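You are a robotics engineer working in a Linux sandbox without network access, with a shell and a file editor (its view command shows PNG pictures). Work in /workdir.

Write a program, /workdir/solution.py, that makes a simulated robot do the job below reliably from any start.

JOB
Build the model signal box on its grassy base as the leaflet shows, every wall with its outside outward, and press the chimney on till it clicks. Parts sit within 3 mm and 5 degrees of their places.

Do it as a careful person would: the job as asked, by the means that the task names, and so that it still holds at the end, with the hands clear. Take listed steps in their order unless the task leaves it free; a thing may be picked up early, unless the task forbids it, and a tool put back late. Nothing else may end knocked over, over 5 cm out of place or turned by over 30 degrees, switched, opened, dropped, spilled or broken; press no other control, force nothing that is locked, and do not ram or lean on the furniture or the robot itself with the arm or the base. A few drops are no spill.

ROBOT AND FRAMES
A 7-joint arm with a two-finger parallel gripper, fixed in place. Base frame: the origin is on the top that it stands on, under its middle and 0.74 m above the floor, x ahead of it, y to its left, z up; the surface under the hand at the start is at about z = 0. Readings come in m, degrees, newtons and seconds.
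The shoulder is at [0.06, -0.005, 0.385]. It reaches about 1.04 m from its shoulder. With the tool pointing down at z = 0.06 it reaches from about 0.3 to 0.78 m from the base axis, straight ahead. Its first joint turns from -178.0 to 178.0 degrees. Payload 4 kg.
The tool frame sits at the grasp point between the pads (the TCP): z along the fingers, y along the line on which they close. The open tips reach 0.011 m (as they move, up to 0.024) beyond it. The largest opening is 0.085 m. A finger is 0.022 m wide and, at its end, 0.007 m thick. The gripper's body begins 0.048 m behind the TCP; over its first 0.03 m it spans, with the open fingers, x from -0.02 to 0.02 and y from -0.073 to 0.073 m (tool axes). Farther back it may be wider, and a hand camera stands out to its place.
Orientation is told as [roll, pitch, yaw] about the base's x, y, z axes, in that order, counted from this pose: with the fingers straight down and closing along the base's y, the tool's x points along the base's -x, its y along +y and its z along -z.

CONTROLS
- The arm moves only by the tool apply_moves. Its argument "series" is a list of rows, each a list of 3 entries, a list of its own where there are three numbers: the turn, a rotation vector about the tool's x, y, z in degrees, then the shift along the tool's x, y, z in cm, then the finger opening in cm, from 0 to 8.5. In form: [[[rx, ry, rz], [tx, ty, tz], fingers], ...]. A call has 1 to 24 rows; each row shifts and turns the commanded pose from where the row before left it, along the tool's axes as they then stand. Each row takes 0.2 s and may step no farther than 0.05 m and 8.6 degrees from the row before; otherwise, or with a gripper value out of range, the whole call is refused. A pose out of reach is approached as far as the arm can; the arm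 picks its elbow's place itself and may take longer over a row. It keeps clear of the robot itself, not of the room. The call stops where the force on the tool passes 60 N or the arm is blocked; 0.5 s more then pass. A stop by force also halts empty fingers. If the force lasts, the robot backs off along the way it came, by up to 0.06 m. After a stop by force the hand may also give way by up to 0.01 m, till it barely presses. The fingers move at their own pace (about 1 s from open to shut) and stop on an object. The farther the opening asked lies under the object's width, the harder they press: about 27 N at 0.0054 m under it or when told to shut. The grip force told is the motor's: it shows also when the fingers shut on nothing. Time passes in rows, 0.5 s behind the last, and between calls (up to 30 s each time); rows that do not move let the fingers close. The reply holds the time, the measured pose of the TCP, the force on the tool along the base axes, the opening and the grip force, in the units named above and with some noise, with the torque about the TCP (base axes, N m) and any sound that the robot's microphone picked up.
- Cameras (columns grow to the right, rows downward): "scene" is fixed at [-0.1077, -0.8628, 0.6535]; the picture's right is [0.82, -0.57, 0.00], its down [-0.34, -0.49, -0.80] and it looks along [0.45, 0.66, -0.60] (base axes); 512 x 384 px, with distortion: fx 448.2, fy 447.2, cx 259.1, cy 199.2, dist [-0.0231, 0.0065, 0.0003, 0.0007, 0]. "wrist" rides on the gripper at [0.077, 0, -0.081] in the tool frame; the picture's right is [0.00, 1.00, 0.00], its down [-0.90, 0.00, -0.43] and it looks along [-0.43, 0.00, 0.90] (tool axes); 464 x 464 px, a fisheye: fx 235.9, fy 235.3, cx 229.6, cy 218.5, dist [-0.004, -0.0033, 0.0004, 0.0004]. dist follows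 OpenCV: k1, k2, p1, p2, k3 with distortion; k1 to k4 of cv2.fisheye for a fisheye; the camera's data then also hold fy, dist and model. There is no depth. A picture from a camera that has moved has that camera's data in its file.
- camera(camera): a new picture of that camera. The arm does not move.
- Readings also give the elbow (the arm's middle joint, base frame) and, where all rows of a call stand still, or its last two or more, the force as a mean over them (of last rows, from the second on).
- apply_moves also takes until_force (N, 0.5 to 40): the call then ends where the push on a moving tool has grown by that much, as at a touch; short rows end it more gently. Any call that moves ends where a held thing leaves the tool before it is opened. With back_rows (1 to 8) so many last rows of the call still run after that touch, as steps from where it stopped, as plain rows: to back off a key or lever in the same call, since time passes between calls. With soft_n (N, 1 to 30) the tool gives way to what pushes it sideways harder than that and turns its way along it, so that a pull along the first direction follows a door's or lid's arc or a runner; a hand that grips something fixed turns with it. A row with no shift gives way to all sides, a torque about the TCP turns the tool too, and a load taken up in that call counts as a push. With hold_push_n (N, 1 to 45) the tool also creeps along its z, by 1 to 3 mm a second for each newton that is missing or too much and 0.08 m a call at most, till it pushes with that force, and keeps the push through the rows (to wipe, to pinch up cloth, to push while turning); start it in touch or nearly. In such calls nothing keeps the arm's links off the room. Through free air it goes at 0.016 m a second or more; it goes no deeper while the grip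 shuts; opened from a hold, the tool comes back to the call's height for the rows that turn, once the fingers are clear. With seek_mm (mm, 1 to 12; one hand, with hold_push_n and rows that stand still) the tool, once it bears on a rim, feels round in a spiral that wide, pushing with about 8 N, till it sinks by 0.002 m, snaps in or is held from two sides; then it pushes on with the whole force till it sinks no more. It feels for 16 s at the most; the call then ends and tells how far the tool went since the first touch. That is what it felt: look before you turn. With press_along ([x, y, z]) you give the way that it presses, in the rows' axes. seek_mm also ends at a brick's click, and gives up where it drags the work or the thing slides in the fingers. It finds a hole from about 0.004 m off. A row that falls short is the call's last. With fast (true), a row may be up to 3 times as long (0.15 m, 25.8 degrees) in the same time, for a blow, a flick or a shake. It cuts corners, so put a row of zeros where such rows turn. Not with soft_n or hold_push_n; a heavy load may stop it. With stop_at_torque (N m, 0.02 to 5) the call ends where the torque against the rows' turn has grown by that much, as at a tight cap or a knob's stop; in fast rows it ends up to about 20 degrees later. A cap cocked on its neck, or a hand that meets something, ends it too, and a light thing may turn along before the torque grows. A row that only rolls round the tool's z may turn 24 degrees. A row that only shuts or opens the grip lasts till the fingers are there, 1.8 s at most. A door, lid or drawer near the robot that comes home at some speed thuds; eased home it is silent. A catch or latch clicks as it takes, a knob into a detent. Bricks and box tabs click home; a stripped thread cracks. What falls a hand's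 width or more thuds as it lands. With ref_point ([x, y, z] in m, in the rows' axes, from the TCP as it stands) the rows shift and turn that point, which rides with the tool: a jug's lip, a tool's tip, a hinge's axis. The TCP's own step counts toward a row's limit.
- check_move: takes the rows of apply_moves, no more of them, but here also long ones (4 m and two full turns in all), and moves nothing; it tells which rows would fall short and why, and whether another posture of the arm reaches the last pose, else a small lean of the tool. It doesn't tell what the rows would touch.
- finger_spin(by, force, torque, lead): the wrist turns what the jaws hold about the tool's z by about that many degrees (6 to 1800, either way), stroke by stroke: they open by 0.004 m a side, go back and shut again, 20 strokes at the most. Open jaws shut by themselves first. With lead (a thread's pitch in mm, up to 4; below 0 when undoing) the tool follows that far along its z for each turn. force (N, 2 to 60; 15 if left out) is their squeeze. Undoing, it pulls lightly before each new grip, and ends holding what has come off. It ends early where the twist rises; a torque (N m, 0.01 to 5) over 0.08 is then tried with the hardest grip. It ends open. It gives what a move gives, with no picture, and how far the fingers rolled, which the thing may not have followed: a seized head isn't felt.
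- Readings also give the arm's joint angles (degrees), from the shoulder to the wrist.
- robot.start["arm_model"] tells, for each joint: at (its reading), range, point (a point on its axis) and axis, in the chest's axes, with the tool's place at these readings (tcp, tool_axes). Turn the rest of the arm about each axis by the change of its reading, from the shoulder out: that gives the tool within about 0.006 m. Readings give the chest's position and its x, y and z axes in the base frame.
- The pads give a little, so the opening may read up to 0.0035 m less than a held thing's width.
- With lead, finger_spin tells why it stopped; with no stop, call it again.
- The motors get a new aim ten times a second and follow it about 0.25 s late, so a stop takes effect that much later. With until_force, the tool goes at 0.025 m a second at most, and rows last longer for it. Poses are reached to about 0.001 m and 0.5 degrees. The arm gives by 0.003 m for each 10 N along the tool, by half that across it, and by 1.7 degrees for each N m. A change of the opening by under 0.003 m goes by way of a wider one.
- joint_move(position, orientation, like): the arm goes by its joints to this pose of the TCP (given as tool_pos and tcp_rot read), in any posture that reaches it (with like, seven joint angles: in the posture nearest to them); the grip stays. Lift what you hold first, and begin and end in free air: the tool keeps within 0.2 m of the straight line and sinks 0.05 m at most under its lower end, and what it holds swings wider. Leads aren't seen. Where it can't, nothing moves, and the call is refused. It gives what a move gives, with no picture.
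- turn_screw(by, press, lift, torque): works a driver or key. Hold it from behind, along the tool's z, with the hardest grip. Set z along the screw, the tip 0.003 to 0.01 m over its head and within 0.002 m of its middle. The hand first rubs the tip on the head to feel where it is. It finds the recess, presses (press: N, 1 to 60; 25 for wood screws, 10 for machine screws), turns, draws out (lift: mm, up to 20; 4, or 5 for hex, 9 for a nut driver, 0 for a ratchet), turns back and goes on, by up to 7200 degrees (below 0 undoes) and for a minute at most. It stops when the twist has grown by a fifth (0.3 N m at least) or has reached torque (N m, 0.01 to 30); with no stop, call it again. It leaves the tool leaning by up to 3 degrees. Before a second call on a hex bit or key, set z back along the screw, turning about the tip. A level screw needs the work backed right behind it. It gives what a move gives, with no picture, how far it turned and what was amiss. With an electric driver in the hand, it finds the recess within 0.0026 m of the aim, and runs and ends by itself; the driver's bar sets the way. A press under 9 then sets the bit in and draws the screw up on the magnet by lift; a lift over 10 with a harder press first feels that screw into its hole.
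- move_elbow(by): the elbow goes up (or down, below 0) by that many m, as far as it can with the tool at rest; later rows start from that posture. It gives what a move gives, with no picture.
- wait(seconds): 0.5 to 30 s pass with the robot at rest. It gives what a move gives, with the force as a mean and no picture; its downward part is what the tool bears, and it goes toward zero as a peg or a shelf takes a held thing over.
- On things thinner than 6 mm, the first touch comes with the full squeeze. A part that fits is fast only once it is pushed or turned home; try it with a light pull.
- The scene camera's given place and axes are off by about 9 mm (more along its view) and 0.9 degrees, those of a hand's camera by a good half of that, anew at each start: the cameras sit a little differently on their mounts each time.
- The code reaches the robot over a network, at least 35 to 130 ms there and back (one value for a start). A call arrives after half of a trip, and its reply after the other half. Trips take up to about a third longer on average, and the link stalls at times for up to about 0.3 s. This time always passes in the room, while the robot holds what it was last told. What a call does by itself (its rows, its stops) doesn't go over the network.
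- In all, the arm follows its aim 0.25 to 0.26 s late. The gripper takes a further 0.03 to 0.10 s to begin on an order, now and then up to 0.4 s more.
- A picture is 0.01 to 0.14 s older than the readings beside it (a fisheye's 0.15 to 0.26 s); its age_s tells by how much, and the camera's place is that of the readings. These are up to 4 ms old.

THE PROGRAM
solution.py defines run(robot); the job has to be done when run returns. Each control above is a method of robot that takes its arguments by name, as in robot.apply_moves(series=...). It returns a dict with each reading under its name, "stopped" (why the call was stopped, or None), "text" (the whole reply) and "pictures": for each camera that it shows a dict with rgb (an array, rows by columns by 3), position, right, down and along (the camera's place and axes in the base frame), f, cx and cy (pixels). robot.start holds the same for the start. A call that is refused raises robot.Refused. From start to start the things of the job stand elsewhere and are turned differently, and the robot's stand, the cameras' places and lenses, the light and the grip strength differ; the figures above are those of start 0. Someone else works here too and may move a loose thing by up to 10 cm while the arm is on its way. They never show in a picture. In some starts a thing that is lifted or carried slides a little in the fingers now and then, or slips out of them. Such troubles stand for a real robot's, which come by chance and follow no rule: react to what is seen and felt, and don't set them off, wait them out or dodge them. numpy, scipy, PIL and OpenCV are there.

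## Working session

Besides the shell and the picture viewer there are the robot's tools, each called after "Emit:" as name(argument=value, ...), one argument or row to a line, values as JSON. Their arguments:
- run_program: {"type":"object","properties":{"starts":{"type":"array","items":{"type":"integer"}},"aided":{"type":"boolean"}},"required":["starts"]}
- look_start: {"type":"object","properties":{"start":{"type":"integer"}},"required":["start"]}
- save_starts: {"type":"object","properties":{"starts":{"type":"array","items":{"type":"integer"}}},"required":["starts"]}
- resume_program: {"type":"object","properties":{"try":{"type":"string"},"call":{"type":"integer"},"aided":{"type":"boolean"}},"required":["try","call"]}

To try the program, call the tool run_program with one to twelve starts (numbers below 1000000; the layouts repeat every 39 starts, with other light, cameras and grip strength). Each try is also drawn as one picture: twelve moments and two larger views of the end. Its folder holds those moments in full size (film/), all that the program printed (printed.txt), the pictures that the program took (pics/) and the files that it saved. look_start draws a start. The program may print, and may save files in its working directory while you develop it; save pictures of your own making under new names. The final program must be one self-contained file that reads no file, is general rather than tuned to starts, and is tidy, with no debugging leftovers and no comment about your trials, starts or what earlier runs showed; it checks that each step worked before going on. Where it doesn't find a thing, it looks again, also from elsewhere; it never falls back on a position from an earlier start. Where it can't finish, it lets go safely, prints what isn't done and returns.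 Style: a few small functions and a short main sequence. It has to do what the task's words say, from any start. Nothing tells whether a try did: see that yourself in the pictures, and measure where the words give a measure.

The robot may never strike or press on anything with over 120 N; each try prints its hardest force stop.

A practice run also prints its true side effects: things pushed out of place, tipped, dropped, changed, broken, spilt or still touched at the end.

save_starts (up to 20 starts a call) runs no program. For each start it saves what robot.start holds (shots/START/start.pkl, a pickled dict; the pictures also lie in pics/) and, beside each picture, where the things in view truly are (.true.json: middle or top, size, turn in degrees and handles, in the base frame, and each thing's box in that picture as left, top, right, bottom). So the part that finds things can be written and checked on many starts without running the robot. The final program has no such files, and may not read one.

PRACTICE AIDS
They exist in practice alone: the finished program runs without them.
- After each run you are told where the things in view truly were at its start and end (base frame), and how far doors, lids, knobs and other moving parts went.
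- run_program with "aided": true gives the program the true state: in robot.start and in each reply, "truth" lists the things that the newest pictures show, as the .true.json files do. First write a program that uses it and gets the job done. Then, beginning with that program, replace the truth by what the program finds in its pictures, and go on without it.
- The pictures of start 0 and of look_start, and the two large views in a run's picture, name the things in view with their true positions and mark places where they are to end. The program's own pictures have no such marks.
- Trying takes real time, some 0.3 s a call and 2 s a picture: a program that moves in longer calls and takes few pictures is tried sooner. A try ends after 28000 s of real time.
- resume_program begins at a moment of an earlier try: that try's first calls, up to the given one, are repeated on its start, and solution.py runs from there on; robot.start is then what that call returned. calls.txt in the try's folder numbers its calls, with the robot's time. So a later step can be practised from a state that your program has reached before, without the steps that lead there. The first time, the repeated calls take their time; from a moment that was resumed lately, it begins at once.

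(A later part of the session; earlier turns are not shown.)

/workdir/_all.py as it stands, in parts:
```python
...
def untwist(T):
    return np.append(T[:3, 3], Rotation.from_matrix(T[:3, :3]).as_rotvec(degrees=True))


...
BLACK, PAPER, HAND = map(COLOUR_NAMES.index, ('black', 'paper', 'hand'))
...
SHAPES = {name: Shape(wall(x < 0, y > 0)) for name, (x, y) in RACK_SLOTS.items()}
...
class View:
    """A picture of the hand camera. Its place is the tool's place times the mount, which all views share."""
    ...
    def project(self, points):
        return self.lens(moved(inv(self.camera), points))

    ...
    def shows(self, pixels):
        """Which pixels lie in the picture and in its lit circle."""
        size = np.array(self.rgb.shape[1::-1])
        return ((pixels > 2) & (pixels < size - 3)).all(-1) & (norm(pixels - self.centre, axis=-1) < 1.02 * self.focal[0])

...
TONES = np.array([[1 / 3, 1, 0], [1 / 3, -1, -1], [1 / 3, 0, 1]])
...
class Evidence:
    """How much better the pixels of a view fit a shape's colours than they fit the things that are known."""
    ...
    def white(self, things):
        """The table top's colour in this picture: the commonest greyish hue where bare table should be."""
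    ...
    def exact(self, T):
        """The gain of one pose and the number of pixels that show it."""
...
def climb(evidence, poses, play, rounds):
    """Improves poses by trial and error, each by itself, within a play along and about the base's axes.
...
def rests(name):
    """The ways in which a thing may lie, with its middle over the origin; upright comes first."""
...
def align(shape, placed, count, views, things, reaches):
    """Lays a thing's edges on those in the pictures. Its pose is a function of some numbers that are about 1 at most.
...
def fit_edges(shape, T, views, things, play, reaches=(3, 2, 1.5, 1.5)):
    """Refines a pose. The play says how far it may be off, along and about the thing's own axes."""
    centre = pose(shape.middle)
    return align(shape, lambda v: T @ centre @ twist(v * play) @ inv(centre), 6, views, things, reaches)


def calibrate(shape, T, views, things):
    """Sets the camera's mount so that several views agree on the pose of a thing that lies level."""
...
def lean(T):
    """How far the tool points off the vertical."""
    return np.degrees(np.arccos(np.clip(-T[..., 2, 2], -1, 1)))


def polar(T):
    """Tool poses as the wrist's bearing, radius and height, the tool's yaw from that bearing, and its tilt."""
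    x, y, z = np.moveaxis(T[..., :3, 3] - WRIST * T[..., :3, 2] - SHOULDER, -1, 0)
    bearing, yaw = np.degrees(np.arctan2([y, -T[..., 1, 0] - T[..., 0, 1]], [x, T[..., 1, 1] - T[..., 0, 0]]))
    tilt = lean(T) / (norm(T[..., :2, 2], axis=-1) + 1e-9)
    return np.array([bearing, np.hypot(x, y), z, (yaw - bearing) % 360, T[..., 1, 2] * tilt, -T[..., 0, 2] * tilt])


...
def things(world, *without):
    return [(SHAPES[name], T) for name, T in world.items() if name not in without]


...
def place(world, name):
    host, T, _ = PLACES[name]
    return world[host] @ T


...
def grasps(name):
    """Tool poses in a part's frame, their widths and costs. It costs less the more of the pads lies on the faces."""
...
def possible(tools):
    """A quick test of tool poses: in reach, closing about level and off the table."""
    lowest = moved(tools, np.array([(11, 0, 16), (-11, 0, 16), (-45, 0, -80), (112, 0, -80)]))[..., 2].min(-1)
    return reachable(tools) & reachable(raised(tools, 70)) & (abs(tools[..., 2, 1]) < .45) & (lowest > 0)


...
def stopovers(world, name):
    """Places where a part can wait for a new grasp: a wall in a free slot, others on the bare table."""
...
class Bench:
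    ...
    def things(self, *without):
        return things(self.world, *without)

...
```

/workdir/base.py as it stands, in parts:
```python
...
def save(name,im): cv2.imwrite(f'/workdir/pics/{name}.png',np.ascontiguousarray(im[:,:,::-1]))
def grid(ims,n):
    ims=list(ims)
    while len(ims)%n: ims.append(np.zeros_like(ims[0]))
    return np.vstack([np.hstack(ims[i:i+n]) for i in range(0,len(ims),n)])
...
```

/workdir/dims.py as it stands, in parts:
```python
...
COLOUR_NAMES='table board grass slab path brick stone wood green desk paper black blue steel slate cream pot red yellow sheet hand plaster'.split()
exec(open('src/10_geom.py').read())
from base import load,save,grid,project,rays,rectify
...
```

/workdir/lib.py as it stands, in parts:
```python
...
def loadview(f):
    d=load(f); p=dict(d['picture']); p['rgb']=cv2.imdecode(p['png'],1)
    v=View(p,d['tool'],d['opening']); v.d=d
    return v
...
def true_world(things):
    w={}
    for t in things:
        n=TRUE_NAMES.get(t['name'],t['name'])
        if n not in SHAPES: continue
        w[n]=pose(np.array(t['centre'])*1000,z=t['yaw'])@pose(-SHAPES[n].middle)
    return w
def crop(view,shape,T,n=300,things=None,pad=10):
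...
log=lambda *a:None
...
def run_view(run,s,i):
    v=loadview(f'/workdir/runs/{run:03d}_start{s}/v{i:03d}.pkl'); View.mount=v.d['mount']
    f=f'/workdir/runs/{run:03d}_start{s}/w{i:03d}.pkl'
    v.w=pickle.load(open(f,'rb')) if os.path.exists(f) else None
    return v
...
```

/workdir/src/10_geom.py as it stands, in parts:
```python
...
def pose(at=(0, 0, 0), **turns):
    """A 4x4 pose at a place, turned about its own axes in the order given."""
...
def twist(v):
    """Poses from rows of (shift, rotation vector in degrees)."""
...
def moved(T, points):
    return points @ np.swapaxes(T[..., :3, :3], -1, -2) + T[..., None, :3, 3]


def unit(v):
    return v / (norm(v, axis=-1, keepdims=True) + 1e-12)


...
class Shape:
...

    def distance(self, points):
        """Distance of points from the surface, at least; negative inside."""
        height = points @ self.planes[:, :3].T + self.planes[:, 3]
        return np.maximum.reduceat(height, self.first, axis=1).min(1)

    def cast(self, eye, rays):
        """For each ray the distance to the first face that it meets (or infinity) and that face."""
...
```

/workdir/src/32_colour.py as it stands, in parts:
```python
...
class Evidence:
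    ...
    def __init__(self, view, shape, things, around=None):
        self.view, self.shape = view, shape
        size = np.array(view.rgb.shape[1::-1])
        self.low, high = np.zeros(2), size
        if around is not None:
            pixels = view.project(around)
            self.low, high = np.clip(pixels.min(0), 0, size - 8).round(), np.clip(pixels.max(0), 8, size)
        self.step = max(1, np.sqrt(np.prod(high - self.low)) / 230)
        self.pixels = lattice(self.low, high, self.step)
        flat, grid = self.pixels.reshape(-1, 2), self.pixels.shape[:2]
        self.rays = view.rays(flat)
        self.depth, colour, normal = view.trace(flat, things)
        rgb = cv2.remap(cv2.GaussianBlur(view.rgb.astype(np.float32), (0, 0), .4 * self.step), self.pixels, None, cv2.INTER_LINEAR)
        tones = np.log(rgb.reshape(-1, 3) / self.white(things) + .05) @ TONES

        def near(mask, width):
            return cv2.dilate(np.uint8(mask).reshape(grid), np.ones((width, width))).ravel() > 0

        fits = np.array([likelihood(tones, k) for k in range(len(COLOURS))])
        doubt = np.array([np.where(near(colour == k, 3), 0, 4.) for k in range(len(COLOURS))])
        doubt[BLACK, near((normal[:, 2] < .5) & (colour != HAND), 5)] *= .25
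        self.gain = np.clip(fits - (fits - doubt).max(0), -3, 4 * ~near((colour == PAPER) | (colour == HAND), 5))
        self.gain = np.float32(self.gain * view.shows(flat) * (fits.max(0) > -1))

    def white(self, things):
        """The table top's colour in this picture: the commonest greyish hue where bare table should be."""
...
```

View /workdir/pics/a.png

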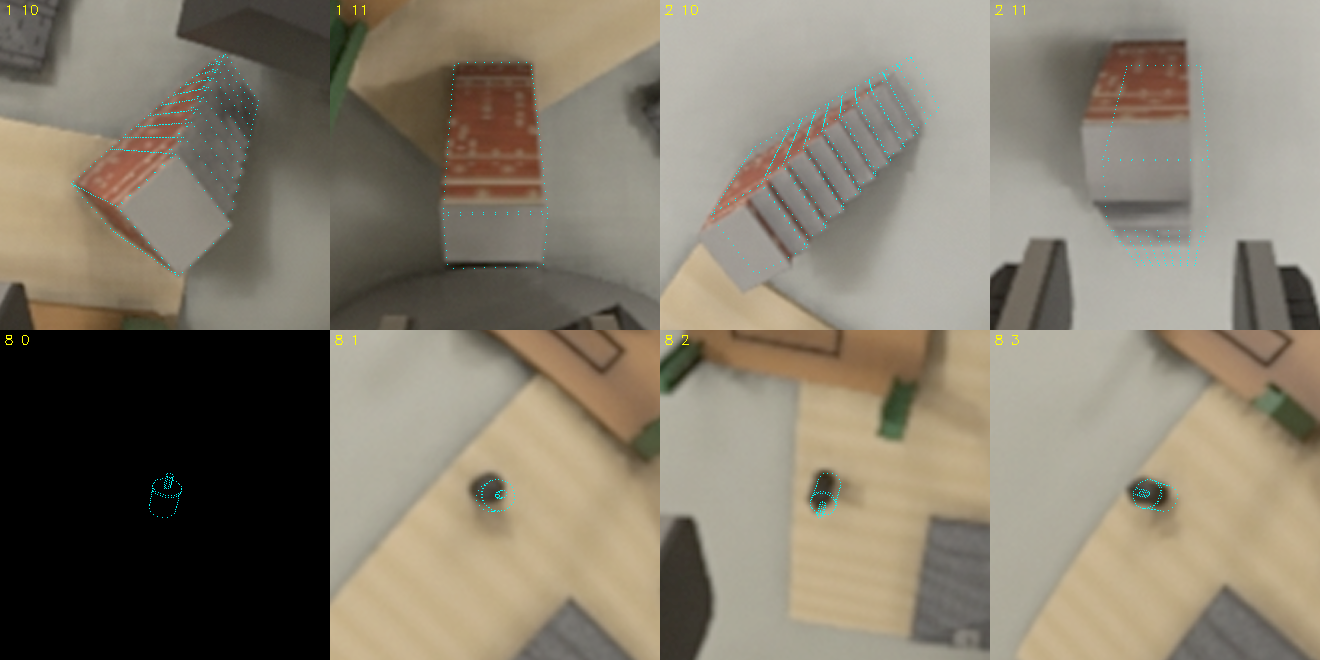

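```bash
cd /workdir && python - <<'E'
def sub(f,a,b):
    s=open(f).read(); assert s.count(a)==1,(f,a,s.count(a)); open(f,'w').write(s.replace(a,b))
sub('src/10_geom.py','''    def distance(self, points):''','''    @functools.cached_property
    def centre(self):
        """The centre of mass."""
        cells = np.array(list(itertools.product((np.arange(25) + .5) / 25, repeat=3)))
        points = self.bounds[0] + cells * np.ptp(self.bounds, axis=0)
        return points[self.distance(points) < 0].mean(0)

    def distance(self, points):''')
open('src/37_find.py','w').write('''

# ---------------------------------------------------------------- finding things

Sighting = collections.namedtuple('Sighting', 'pose merit colours edges')


def convincing(sighting):
    return sighting.colours > .7 and sighting.edges > .4


def evidence_near(name, T, views, things, margin=10):
    shape = SHAPES[name]
    ball = (shape.radius + margin) * unit(np.array(list(itertools.product((-1, 0, 1), repeat=3))))
    return [Evidence(view, shape, things, moved(T, shape.middle + ball)) for view in views]


def sighting(T, edges, evidence, trust=1.):
    """A pose with its merit, its gain for each pixel and the share of its edges that were found."""
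    gain, area = sum(e.exact(T) for e in evidence)
    return Sighting(T, trust * gain * edges ** 2, gain / (area + 20), edges)


def rested(shape, T, things):
    """The pose in which a thing that is about at T comes to rest on the table or on other things."""
    points = moved(T, np.vstack([shape.points[shape.planes[shape.face, :3] @ T[2, :3] < -.5], shape.corners]))
    centre, support = moved(T, shape.centre[None])[0], np.zeros(len(points))
    eye = centre + (0, 0, 2000)
    rays = unit(points - eye)
    for other, P in things:
        if norm((moved(P, other.middle[None])[0] - centre)[:2]) < other.radius + shape.radius:
            top = eye[2] + rays[:, 2] * other.cast(moved(inv(P), eye[None])[0], rays @ P[:3, :3])[0]
            support = np.where((top > support) & (top < points[:, 2] + 4), top, support)
    x, y, _ = (points - centre).T
    rise, *tilt = linprog([1, 0, 0], np.c_[x * 0 - 1, -y, x], points[:, 2] - support,
                          bounds=[(None, None), (-.2, .2), (-.2, .2)]).x
    return twist([*(centre + (0, 0, rise)), *np.degrees(tilt), 0]) @ pose(-centre) @ T


def slide(shape, T, views, things, reaches=(3, 2, 1.5), play=2):
    """Refines a pose by shifting it level and turning it about the vertical."""
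    middle = moved(T, shape.middle[None])[0]
    return align(shape, lambda v: pose(middle + (play * v[0], play * v[1], 0), z=3 * v[2]) @ pose(-middle) @ T,
                 3, views, things, reaches)


def judged(T, evidence, things):
    """The better of two fits near T: one that is free, and one that rests on what is under it and is trusted more."""
    shape, views = evidence[0].shape, [e.view for e in evidence]
    free = sighting(*fit_edges(shape, T, views, things, np.array((2, 2, 2, 3, 3, 3))), evidence, .55)
    T = free.pose
    for _ in range(2):
        T, edges = slide(shape, rested(shape, T, things), views, things)
    return max(free, sighting(T, edges, evidence), key=lambda s: s.merit)


def settle(name, T, views, things, play=6):
    """The sighting that fits these views best, among the poses near T and their look-alikes."""
    shape, evidence = SHAPES[name], evidence_near(name, T, views, things, 3 * play)
    low = max(moved(T, shape.corners)[:, 2].min(), 0)
    ground = pose((*moved(T, shape.middle[None])[0, :2], low))
    along = T[:3, np.argmax(np.ptp(shape.corners, axis=0) * (np.abs(T[2, :3]) < .7))]
    yaw = np.degrees(np.arctan2(along[1], along[0]))
    poses = np.array([ground @ pose(z=yaw + turn) @ rest for rest in rests(name) for turn in range(0, 360, 90)])
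    heights = {0, 6} if low < 10 else {moved(rested(shape, poses[0], things), shape.corners)[:, 2].min()}
    tilt = min(6, 200 / shape.radius)
    rounds = [(48, 30, 1), (25, 30, .7), (12, 30, .7), (12, 30, .5), (8, 30, .5), (8, 30, .3), (5, 30, .3), (4, 30, .2), (3, 30, .1)]
    level = climb(evidence, np.vstack([pose((0, 0, z - low)) @ poses for z in heights]), np.array([play, play, 0, 0, 0, 2 * tilt]), rounds)
    leaning = climb(evidence, np.vstack([[T], poses]), np.array([play, play, 5, tilt, tilt, 2 * tilt]), rounds)
    best = max((judged(T, evidence, things) for T in [*level, *leaning]), key=lambda s: s.merit)
    twin = judged(best.pose @ pose(shape.middle, z=180) @ pose(-shape.middle), evidence, things)
    return twin if twin.colours > best.colours and twin.edges > .8 * best.edges else best


def search(name, views, things, spots=None, shunned=()):
    """The best sighting of a thing anywhere in these views, away from the shunned places, or None."""
    shape = SHAPES[name]
    evidence = [Evidence(view, shape, things) for view in views]
    spots = spots or [spot for e in evidence for spot in e.spots(5) if all(norm(spot - point) > 30 for point in shunned)]
    turns = np.array([pose(z=yaw) @ rest for rest in rests(name) for yaw in range(0, 360, 30)])
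    play = np.array([1, 1, 0, 0, 0, 0]) * (8 + shape.radius / 4) + (0, 0, 0, 0, 0, 15)
    rough = []
    while spots:
        same = norm(np.subtract(spots, spots[0]), axis=1) < 15 + shape.radius / 2
        poses = np.vstack([pose(spot) @ turns for spot in np.array(spots)[same]])
        rounds = [(400, 6, 1), (40, 12, 1), (20, 16, .6), (10, 20, .4), (6, 30, .25), (4, 30, .15), (3, 30, .08), (2, 30, .04)]
        T = climb(evidence, poses, play, rounds)[0]
        rough.append((sum(e.exact(T)[0] for e in evidence), T))
        spots = list(np.array(spots)[~same])
    found = []
    for gain, T in sorted(rough, key=lambda pair: -pair[0])[:5]:
        log('   rough', name, gain, T[:3, 3])
        if gain > 0 and not (found and convincing(found[-1]) and found[-1].edges > .55):
            found.append(settle(name, T, views, things) if shape.radius < 120
                         else sighting(*slide(shape, T, views, things, (10, 8, 5, 3, 2), 8), evidence))
    return max(found, key=lambda s: s.merit * s.edges, default=None)
''')
E
cat > t.py <<'E'
from lib import *
import lib; lib.log=print
vs=[loadview(f'runs/013_start8/v{i:03d}.pkl') for i in range(10)]
w=vs[9].d['world']; View.mount=vs[9].d['mount']
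w['base'],e=calibrate(SHAPES['base'],level(w['base']),vs[6:]+vs[:6],things(w,'base')); print(e)
tw=true_world(sum([v.d['truth'] for v in vs],[])); 
for n in tw:
    if n not in('stove','base'): w[n]=tw[n]
w['board']=pose((300,-365,0),z=-90)
f=search('stove',vs[:6],things(w)); print(f)
for v in vs[:6]:
    e=Evidence(v,SHAPES['stove'],things(w)); print(e.spots(5).round().tolist(), e.exact(pose((324,-475,6))),e.white(things(w)))
E
python t.py
```

```text
0.7139090309822017
   rough stove 27.7636340632015 [ 402.4  -295.27   41.76]
   rough stove 0.0 [ 387.58 -292.74   14.  ]
   rough stove 0.0 [ 382.39 -322.11   14.  ]
   rough stove 0.0 [84.57 69.79  8.  ]
   rough stove 0.0 [ 404.67 -342.82   23.04]
Sighting(pose=array([[   0.87,    0.49,   -0.04,  402.81],
       [  -0.06,    0.18,    0.98, -327.96],
       [   0.49,   -0.85,    0.18,   35.27],
       [   0.  ,    0.  ,    0.  ,    1.  ]]), merit=np.float64(31.94165821502011), colours=np.float64(0.8550180885728321), edges=np.float64(0.5081967213114754))
[[452.0, -301.0, 6.0], [432.0, -244.0, 15.0], [358.0, -244.0, 15.0], [409.0, -246.0, 6.0], [453.0, -258.0, 6.0]] [0. 0.] [116. 112.  98.]
[[321.0, -473.0, 6.0], [405.0, -312.0, 34.0], [119.0, 100.0, 0.0], [451.0, -305.0, 15.0], [451.0, -343.0, 15.0]] [38.78 97.68] [151. 147. 129.]
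[[335.0, -475.0, 6.0], [375.0, -246.0, 16.0], [255.0, 91.0, 0.0], [320.0, 94.0, 0.0], [338.0, -353.0, 16.0]] [-65.73  89.54] [154. 150. 134.]
[[328.0, -484.0, 6.0], [355.0, -246.0, 16.0], [123.0, 124.0, 0.0], [131.0, 28.0, 0.0], [404.0, -301.0, 34.0]] [-18.57 105.82] [135. 132. 116.]
[] [0. 0.] [105. 101.  86.]
[] [0. 0.] [99. 95. 81.]
```

```bash
cd /workdir && cat >> t.py <<'E'
T=pose((324,-475,6)); ims=[crop(v,SHAPES['stove'],T,250,pad=12) for v in vs[1:4]]
for v in vs[1:4]:
    e=evidence_near('stove',T,[v],things(w))[0]; g=e.gain[BLACK].reshape(e.pixels.shape[:2])
    ims.append(cv2.resize(np.uint8(np.dstack([g*60,g*0,-g*60]).clip(0,255)),(250,250),interpolation=0))
    u=v.project(np.array([[324,-475,22.]]))[0].round().astype(int); print(e.exact(T),np.log(v.rgb[u[1],u[0]]/e.white(things(w))+.05)@TONES)
save('a',grid(ims,3))
E
python t.py | tail -3
```

```text
[72.62 93.  ] [-1.17  0.06 -0.03]
[-53.32  94.  ] [-1.36  0.08 -0.08]
[  6.73 106.  ] [-1.    0.06 -0.  ]
```

View /workdir/pics/a.png

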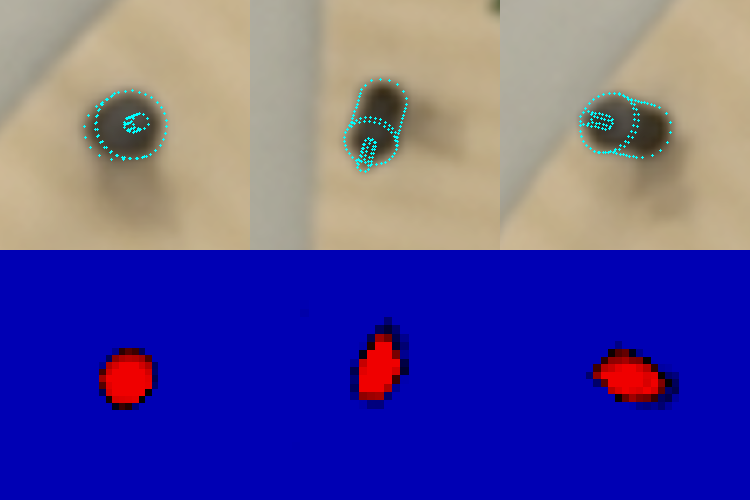

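```bash
cd /workdir && cat >> lib.py <<'E'
def sub(f,a,b):
    s=open(f).read(); assert s.count(a)==1,(f,a,s.count(a)); open(f,'w').write(s.replace(a,b))
E
cat > ed.py <<'E'
def sub(f,a,b):
    f='/workdir/'+f; s=open(f).read(); assert s.count(a)==1,(f,a,s.count(a)); open(f,'w').write(s.replace(a,b))
def cut(f,a,b,new):
    f='/workdir/'+f; s=open(f).read(); i=s.index(a); j=s.index(b,i) if b else len(s); open(f,'w').write(s[:i]+new+s[j:])
E
python - <<'E'
from ed import *
sub('src/32_colour.py','''        self.gain = np.clip(fits - (fits - doubt).max(0), -3, 4 * ~near((colour == PAPER) | (colour == HAND), 5))
        self.gain = np.float32(self.gain * view.shows(flat) * (fits.max(0) > -1))
''','''        gain = np.clip(fits - (fits - doubt).max(0), -3, 4 * ~near((colour == PAPER) | (colour == HAND), 5))
        blurred = np.array([cv2.dilate(g.reshape(grid), np.ones((3, 3))).ravel() - 4.5 for g in gain])
        self.gain = np.float32(np.maximum(gain, blurred) * view.shows(flat) * (fits.max(0) > -1))
''')
E
cat > t.py <<'E'
from lib import *
v=run_view(13,10,22); w=v.d['world']; n='plain long wall'
print(untwist(w[n]),untwist(place(w,n)))
tools,widths,costs=grasps(n); P=w[n]@tools; G=place(w,n)@tools
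for nm,X in(('pick',P),('drop',G)):
    ok=possible(X)&(lean(X)<50); print(nm,ok.sum(),np.round(polar(X[ok])[3]).min(),np.round(polar(X[ok])[3]).max())
k=np.flatnonzero((lean(P)<.9)&(abs(tools[:,0,3])<1)&(abs(tools[:,2,3]-60)<1))
for j in k: print(polar(P[j]),polar(G[j]))
print((possible(P)&possible(G)).sum(), [untwist(T)[[0,1,5]] for T in stopovers(w,n)])
E
python t.py
```

```text
[362.87 136.46   6.     0.     0.   -89.99] [ 362.11 -248.19   18.03    0.     -0.02   84.95]
pick 2302 37.0 293.0
drop 2302 82.0 326.0
[ 24.25 332.19  -9.48 245.76  -0.    -0.  ] [-39.42 391.     2.55 124.37   0.01  -0.01]
[ 24.25 332.19  -9.48  65.76  -0.    -0.  ] [-39.42 391.     2.55 304.37   0.01  -0.01]
3352 [array([310.9 ,   0.45, -89.99]), array([310.9 ,   0.45,  90.01])]
```

```bash
cd /workdir && ls && wc -l src/*.py && cat build.sh
```

```text
_all.py
arm.py
ba.py
base.py
build.sh
cal0.pkl
coldata.pkl
colfit.py
colours.py
colplot.py
dev1.py
dev2.py
dev3.py
dev_common.py
dims.py
ed.py
held.py
lay.py
lib.py
mont.py
mounts8.pkl
o1
o2
ortho.py
pics
runs
shots
solution.py
src
start0
t.py
t2.py
test_find.py
test_plan.py
worlds8.pkl
  131 src/10_geom.py
  121 src/20_models.py
   55 src/30_view.py
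  120 src/32_colour.py
   70 src/35_edges.py
   96 src/37_find.py
  145 src/50_arm.py
  143 src/60_plan.py
  168 src/70_work.py
 1049 total
#!/bin/bash
# build.sh [dev files]: solution.py from src/
cd /workdir; cat src/*.py "$@" > solution.py; python -m pyflakes solution.py 2>/dev/null; python -c "compile(open('solution.py').read(),'s','exec')"
```

```bash
cd /workdir && cat src/10_geom.py src/20_models.py
```

```text
import collections
import functools
import itertools

import cv2
import numpy as np
from numpy.linalg import inv, norm
from scipy.optimize import linprog
from scipy.spatial.transform import Rotation


# ---------------------------------------------------------------- poses and solids

def pose(at=(0, 0, 0), **turns):
    """A 4x4 pose at a place, turned about its own axes in the order given."""
    T = np.eye(4)
    T[:3, 3] = at
    for axis, angle in turns.items():
        T[:3, :3] = T[:3, :3] @ cv2.Rodrigues(np.radians(angle) * np.eye(3)['xyz'.index(axis)])[0]
    return T


def twist(v):
    """Poses from rows of (shift, rotation vector in degrees)."""
    v = np.asarray(v, float)
    T = np.zeros(v.shape[:-1] + (4, 4))
    T[..., :3, :3] = Rotation.from_rotvec(v[..., 3:], degrees=True).as_matrix()
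    T[..., :3, 3] = v[..., :3]
    T[..., 3, 3] = 1
    return T


def untwist(T):
    return np.append(T[:3, 3], Rotation.from_matrix(T[:3, :3]).as_rotvec(degrees=True))


def apart(A, B):
    """Distance and angle between two poses."""
    v = untwist(inv(A) @ B)
    return norm(v[:3]), norm(v[3:])


def moved(T, points):
    return points @ np.swapaxes(T[..., :3, :3], -1, -2) + T[..., None, :3, 3]


def unit(v):
    return v / (norm(v, axis=-1, keepdims=True) + 1e-12)


def box(size, z, colour, at=(0, 0), top=None):
    """A solid is two rings of corners and a colour."""
    signs = np.array([(-.5, -.5), (.5, -.5), (.5, .5), (-.5, .5)])
    return [np.c_[signs * s + at, np.full(4, h)] for s, h in zip((size, top or size), z)] + [colour]


def drum(width, z, colour, at=(0, 0), sides=16):
    a = np.arange(sides) * 2 * np.pi / sides
    return [np.c_[np.c_[np.cos(a), np.sin(a)] * width / 2 + at, np.full(sides, h)] for h in z] + [colour]


def slab(outline, x, colour):
    """An outline in y and z, drawn out along x."""
    return [np.c_[np.full(len(outline), v), outline] for v in x] + [colour]


class Shape:
    """A union of convex solids, with points along its edges and over its faces."""

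    def __init__(self, solids, step=3.0):
        planes, self.first, colours, edges, skin = [], [], [], [], []
        for low, high, colour in solids:
            n, k = len(low), len(planes)
            faces = [np.array([low[i], low[(i + 1) % n], high[(i + 1) % n], high[i]]) for i in range(n)] + [low, high]
            for corners in faces:
                middle = corners.mean(0)
                areas = np.cross(corners - middle, np.roll(corners, -1, 0) - middle) / 2
                normal = unit(areas.sum(0))
                normal *= np.sign(normal @ (middle - np.r_[low, high].mean(0)))
                skin += [(p, len(planes), a) for p, a in spread(corners, norm(areas, axis=1), step)]
                planes.append(np.r_[normal, -normal @ middle])
            for i in range(n):
                j = (i + 1) % n
                for a, b, f, g in ((low[i], low[j], i, n), (high[i], high[j], i, n + 1), (low[j], high[j], i, j)):
                    count = max(1, round(norm(b - a) / min(step, 2.5)))
                    edges += [(a + (b - a) * (t + .5) / count, unit(b - a), k + f, k + g) for t in range(count)]
            self.first.append(k)
            colours += [COLOUR_NAMES.index(colour)] * len(faces)
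        self.planes, self.colours = np.array(planes), np.array(colours)
        self.owner = np.searchsorted(self.first, np.arange(len(planes)), 'right') - 1
        self.corners = np.vstack([ring for solid in solids for ring in solid[:2]])
        self.bounds = np.array(list(itertools.product(*zip(self.corners.min(0), self.corners.max(0)))))
        self.middle = self.bounds.mean(0)
        self.radius = norm(self.corners - self.middle, axis=1).max()
        edges = [np.array(column) for column in zip(*edges)]
        self.edges = [column[self.distance(edges[0]) > -0.05] for column in edges]
        points, face, area = (np.array(column) for column in zip(*skin))
        outer = self.distance(points + 0.05 * self.planes[face, :3]) > 0
        self.points, self.face, self.area = points[outer], face[outer], area[outer]

    def centre(self):
        """The centre of mass."""
        cells = np.array(list(itertools.product((np.arange(25) + .5) / 25, repeat=3)))
        points = self.bounds[0] + cells * np.ptp(self.bounds, axis=0)
        return points[self.distance(points) < 0].mean(0)

    def distance(self, points):
        """Distance of points from the surface, at least; negative inside."""
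        height = points @ self.planes[:, :3].T + self.planes[:, 3]
        return np.maximum.reduceat(height, self.first, axis=1).min(1)

    def cast(self, eye, rays):
        """For each ray the distance to the first face that it meets (or infinity) and that face."""
        slope = (rays @ self.planes[:, :3].T + 1e-9).astype(np.float32)
        t = -(self.planes[:, :3] @ eye + self.planes[:, 3]).astype(np.float32) / slope
        front = np.where(slope < 0, t, -np.inf)
        enter = np.maximum.reduceat(front, self.first, axis=1)
        leave = np.minimum.reduceat(np.where(slope > 0, t, np.inf), self.first, axis=1)
        depth = np.where((enter < leave) & (enter > 0), enter, np.inf)
        return depth.min(1), np.where(self.owner == depth.argmin(1)[:, None], front, -np.inf).argmax(1)


def spread(corners, areas, step):
    """Evenly spread points on a convex face, each with the area that it stands for."""
    middle = corners.mean(0)
    for a, b, area in zip(corners, np.roll(corners, -1, 0), areas):
        count = int(np.ceil(area / step ** 2))
        for i in range(count):
            out, along = np.sqrt((i + .5) / count), (.5 + i * .618034) % 1
            yield middle + out * (a + along * (b - a) - middle), area / count


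# ---------------------------------------------------------------- the kit and the robot

# A tone is (brightness, red - green, blue - green), in logs and against the table top. Each colour has its mean tone,
# the way in which that changes with the light, and its further spread in brightness and in hue.
COLOURS = {
    'table': (.05, 0, 0, .16, 0, .01, .10, .012),
    'board': (0, .13, -.19, .22, -.01, .03, .12, .022),
    'rail': (-.6, .26, -.36, .43, -.03, .08, .15, .025),
    'grass': (-.59, -.16, -.55, .2, 0, .03, .15, .035),
    'stone': (-.16, .03, .025, .2, -.01, .01, .12, .015),
    'plaster': (-.18, .12, -.12, .2, -.02, .02, .12, .022),
    'brick': (-.92, .56, -.26, .25, -.11, .06, .28, .06),
    'wood': (-.55, .31, -.34, .23, -.04, .10, .18, .025),
    'green': (-1.15, -.27, -.37, .26, -.04, .04, .2, .07),
    'desk': (-1.4, .37, -.33, .36, -.07, .10, .22, .035),
    'black': (-1.3, .06, -.05, .28, -.02, .05, .16, .025),
    'blue': (-.92, -.03, .17, .28, -.03, .06, .18, .03),
    'steel': (-.36, .02, .05, .25, -.03, .06, .2, .025),
    'slate': (-.63, 0, .06, .18, 0, .01, .12, .016),
    'cream': (-.25, .11, -.20, .12, -.03, .06, .24, .025),
    'pot': (-.65, .45, -.3, .16, -.13, .12, .26, .03),
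    'red': (-.8, .5, -.08, .3, -.23, .04, .26, .06),
    'yellow': (-.6, .17, -.5, .13, -.05, .20, .3, .03),
    'paper': (.16, .05, -.03, .24, 0, .02, .12, .02),
    'hand': (-1.23, .06, -.06, .48, -.01, .03, .15, .04),
}
COLOUR_NAMES = list(COLOURS)
BLACK, PAPER, HAND = map(COLOUR_NAMES.index, ('black', 'paper', 'hand'))


def posts(z, colour):
    """The four slotted corner posts of a storey."""
    pieces = [((10.3, 10.3), (66.85, 43.85)), ((3.7, 3.8), (59.85, 47.1)),
              ((3.8, 3.7), (70.1, 36.85)), ((3.8, 3.8), (59.9, 36.9))]
    return [box(size, z, colour, np.multiply(at, corner)) for size, at in pieces for corner in CORNERS]


def rim(size, z, colour, at):
    (x, y), (length, width) = at, size
    return ([box((length + 4, 2), z, colour, (x, y + s * (width + 2) / 2)) for s in (-1, 1)]
            + [box((2, width), z, colour, (x + s * (length + 2) / 2, y)) for s in (-1, 1)])


def steps():
    ends = [-35 + 5.83 * i for i in range(10)] + [35]
    return [box((b - a, 22), z, colour, ((a + b) / 2, 0)) for i, (a, b) in enumerate(zip(ends, ends[1:]), 1)
            for z, colour in (((0, 6.2 * i - .8), 'brick'), ((6.2 * i - .8, 6.2 * i), 'stone'))]


def wall(long, brick):
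    """A wall whose outside faces -y."""
    length = 122 if long else 76
    if not brick:
        return [box((length, 5), (0, 50), 'cream')]
    return [box((length, 4.8), (0, 55.8), 'brick', (0, -.1)), box((length, .2), (0, 55.8), 'plaster', (0, 2.4)),
            box((length, 5), (55.8, 56), 'plaster')]


CORNERS = list(itertools.product((-1, 1), repeat=2))
RACK_SLOTS = {'plain short wall': (68, 26), 'plain long wall': (-68, 78), 'brick door wall': (68, 78),
              'windowed wall': (-68, 26), 'boarded door wall': (68, -78), 'long boarded wall': (-68, -26),
              'short glazed wall': (68, -26), 'long glazed wall': (-68, -78)}
RACK = [box((270, 210), (0, 6), 'board', (-12, 0))] + [box((98 if x < 0 else 60, 3), (6, 15), 'rail', (x, y + s * 4.7))
                                                       for x, y in RACK_SLOTS.values() for s in (-1, 1)]
SHAPES = {name: Shape(wall(x < 0, y > 0)) for name, (x, y) in RACK_SLOTS.items()}
SHAPES.update({
    'base': Shape([box((259, 149), (0, 17.8), 'grass', (-35.7, 0)), box((154, 108), (17.8, 18), 'stone'),
                   box((23.8, 68.5), (17.8, 18), 'plaster', (-150.9, -38.8)), *posts((18, 74), 'brick'),
                   *rim((71.6, 19.6), (18, 20.5), 'stone', (0, 0)), *rim((71.6, 23.6), (18, 20.5), 'plaster', (-113, 11.2)),
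                   *[drum(4, (74, 78.5), 'stone', (67 * a, 44 * b), 6) for a, b in CORNERS]], 5),
    'floor': Shape([box((146, 100), (0, 6), 'wood'), box((36, 14), (6, 27), 'desk', (-6, 13)),
                    box((16, 9), (27, 27.3), 'paper', (-6, 13)), *posts((6, 56), 'green'),
                    *rim((61.6, 15.6), (6, 8.5), 'black', (-8, -20)), drum(4, (6, 11), 'black', (38, 18), 6)], 4),
    'roof': Shape([box((146, 100), (0, 8.8), 'slate'), box((162, 116), (8.8, 9), 'slate'),
                   box((162, 116), (9, 30), 'slate', top=(56, 12)), box((40, 13.5), (27, 47), 'cream'),
                   box((41.8, 14.5), (47, 48), 'stone'), box((16, 16), (12, 25), 'stone', (42, 32)),
                   drum(5, (25, 31), 'stone', (42, 32), 6)], 4),
    'staircase': Shape(steps()),
    'locking frame': Shape([box((70, 17.8), (0, 26), 'blue')]
                           + [box((2, 18.2), (2, 26.2), 'steel', (10.8 * (i - 2.5), 0)) for i in range(6)], 2.5),
    'lever frame': Shape([box((60, 13.8), (0, 14.2), 'black')]
                         + [drum(2.6, (14.2, 27), colour, (10 * (i - 2.5), 0), 6)
                            for i, colour in enumerate('red red black blue black yellow'.split())], 2),
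    'stove': Shape([drum(14.8, (0, 22), 'black'), drum(16, (22, 24), 'black'), drum(3.7, (24, 36), 'black', sides=8)], 2),
    'chimney': Shape([box((14, 14), (0, 26), 'brick'), box((16, 16), (26, 28), 'stone'), drum(7, (28, 35), 'pot')], 2),
    'rack': Shape(RACK, 8),
    'full rack': Shape(RACK + [(low + (x, y, 6), high + (x, y, 6), colour) for x, y in RACK_SLOTS.values()
                               for low, high, colour in wall(x < 0, y > 0)], 8),
    'board': Shape([box((260, 310), (0, 6), 'board'), *[box((8, 90), (6, 13), 'rail', (x, -48)) for x in (-90, 0)]], 10),
    'leaflet and room': Shape([slab([(-96, 0), (96, 0), (96, 3), (-94, 3)], (-210, 210), 'paper'),
                               slab([(-96, 0), (-90, 0), (48, 262), (42, 265)], (-210, 210), 'paper'),
                               box((1500, 40), (0, 400), 'paper', (40, 140)),
                               box((40, 600), (0, 400), 'paper', (-730, -180))], 25),
    'stand': Shape([box((226, 370), (70, 100), 'hand', (10, 33)), drum(240, (0, 70), 'hand'),
                    drum(110, (100, 450), 'hand', (60, 0))], 40),
})
SHOULDER = np.array([60., 0, 385])
WRIST = 309.5
HAND_BODY = Shape([drum(90, (-WRIST - 45, -80), 'hand', sides=10), box((42, 96), (-165, -135), 'hand', (60, 0)),
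                   box((48, 44), (-130, -80), 'hand', (88, 0))], 10)


def tip(opening):
    """How far the fingertips reach beyond the tool point."""
    return np.sqrt(57.5 ** 2 - (opening / 2 - 5.5) ** 2) - 33


@functools.cache
def hand(opening):
    """The fingers and the palm, in the tool frame."""
    y, z = opening / 2, tip(opening)
    swing = np.arcsin(37 / 57.5) - np.arcsin((y - 5.5) / 57.5) - .12
    knee = np.array([30.6 + 31.7 * np.cos(swing), -83.5 + 31.7 * np.sin(swing)])
    links = [([(y, z), (y + 7, z), (y + 8, z - 37), (y, z - 37)], 11),
             ([(y + 4, z - 30), (y + 13, z - 27), (y + 32, z - 48), (y + 26, z - 58), (y + 2, z - 47)], 14),
             ([(y + 2, z - 41), (y + 13, z - 42), (20, -82), (7, -75)], 19.5),
             ([(y + 19, z - 47), (y + 32, z - 48), knee + (8, -5), (30, -90)], 14)]
    fingers = [slab(np.multiply(outline, (side, 1)), (-x, x), 'hand') for outline, x in links for side in (-1, 1)]
    return Shape(fingers + [box((62, 84), (-80, -49), 'hand', top=(40, 56))], 4)
```

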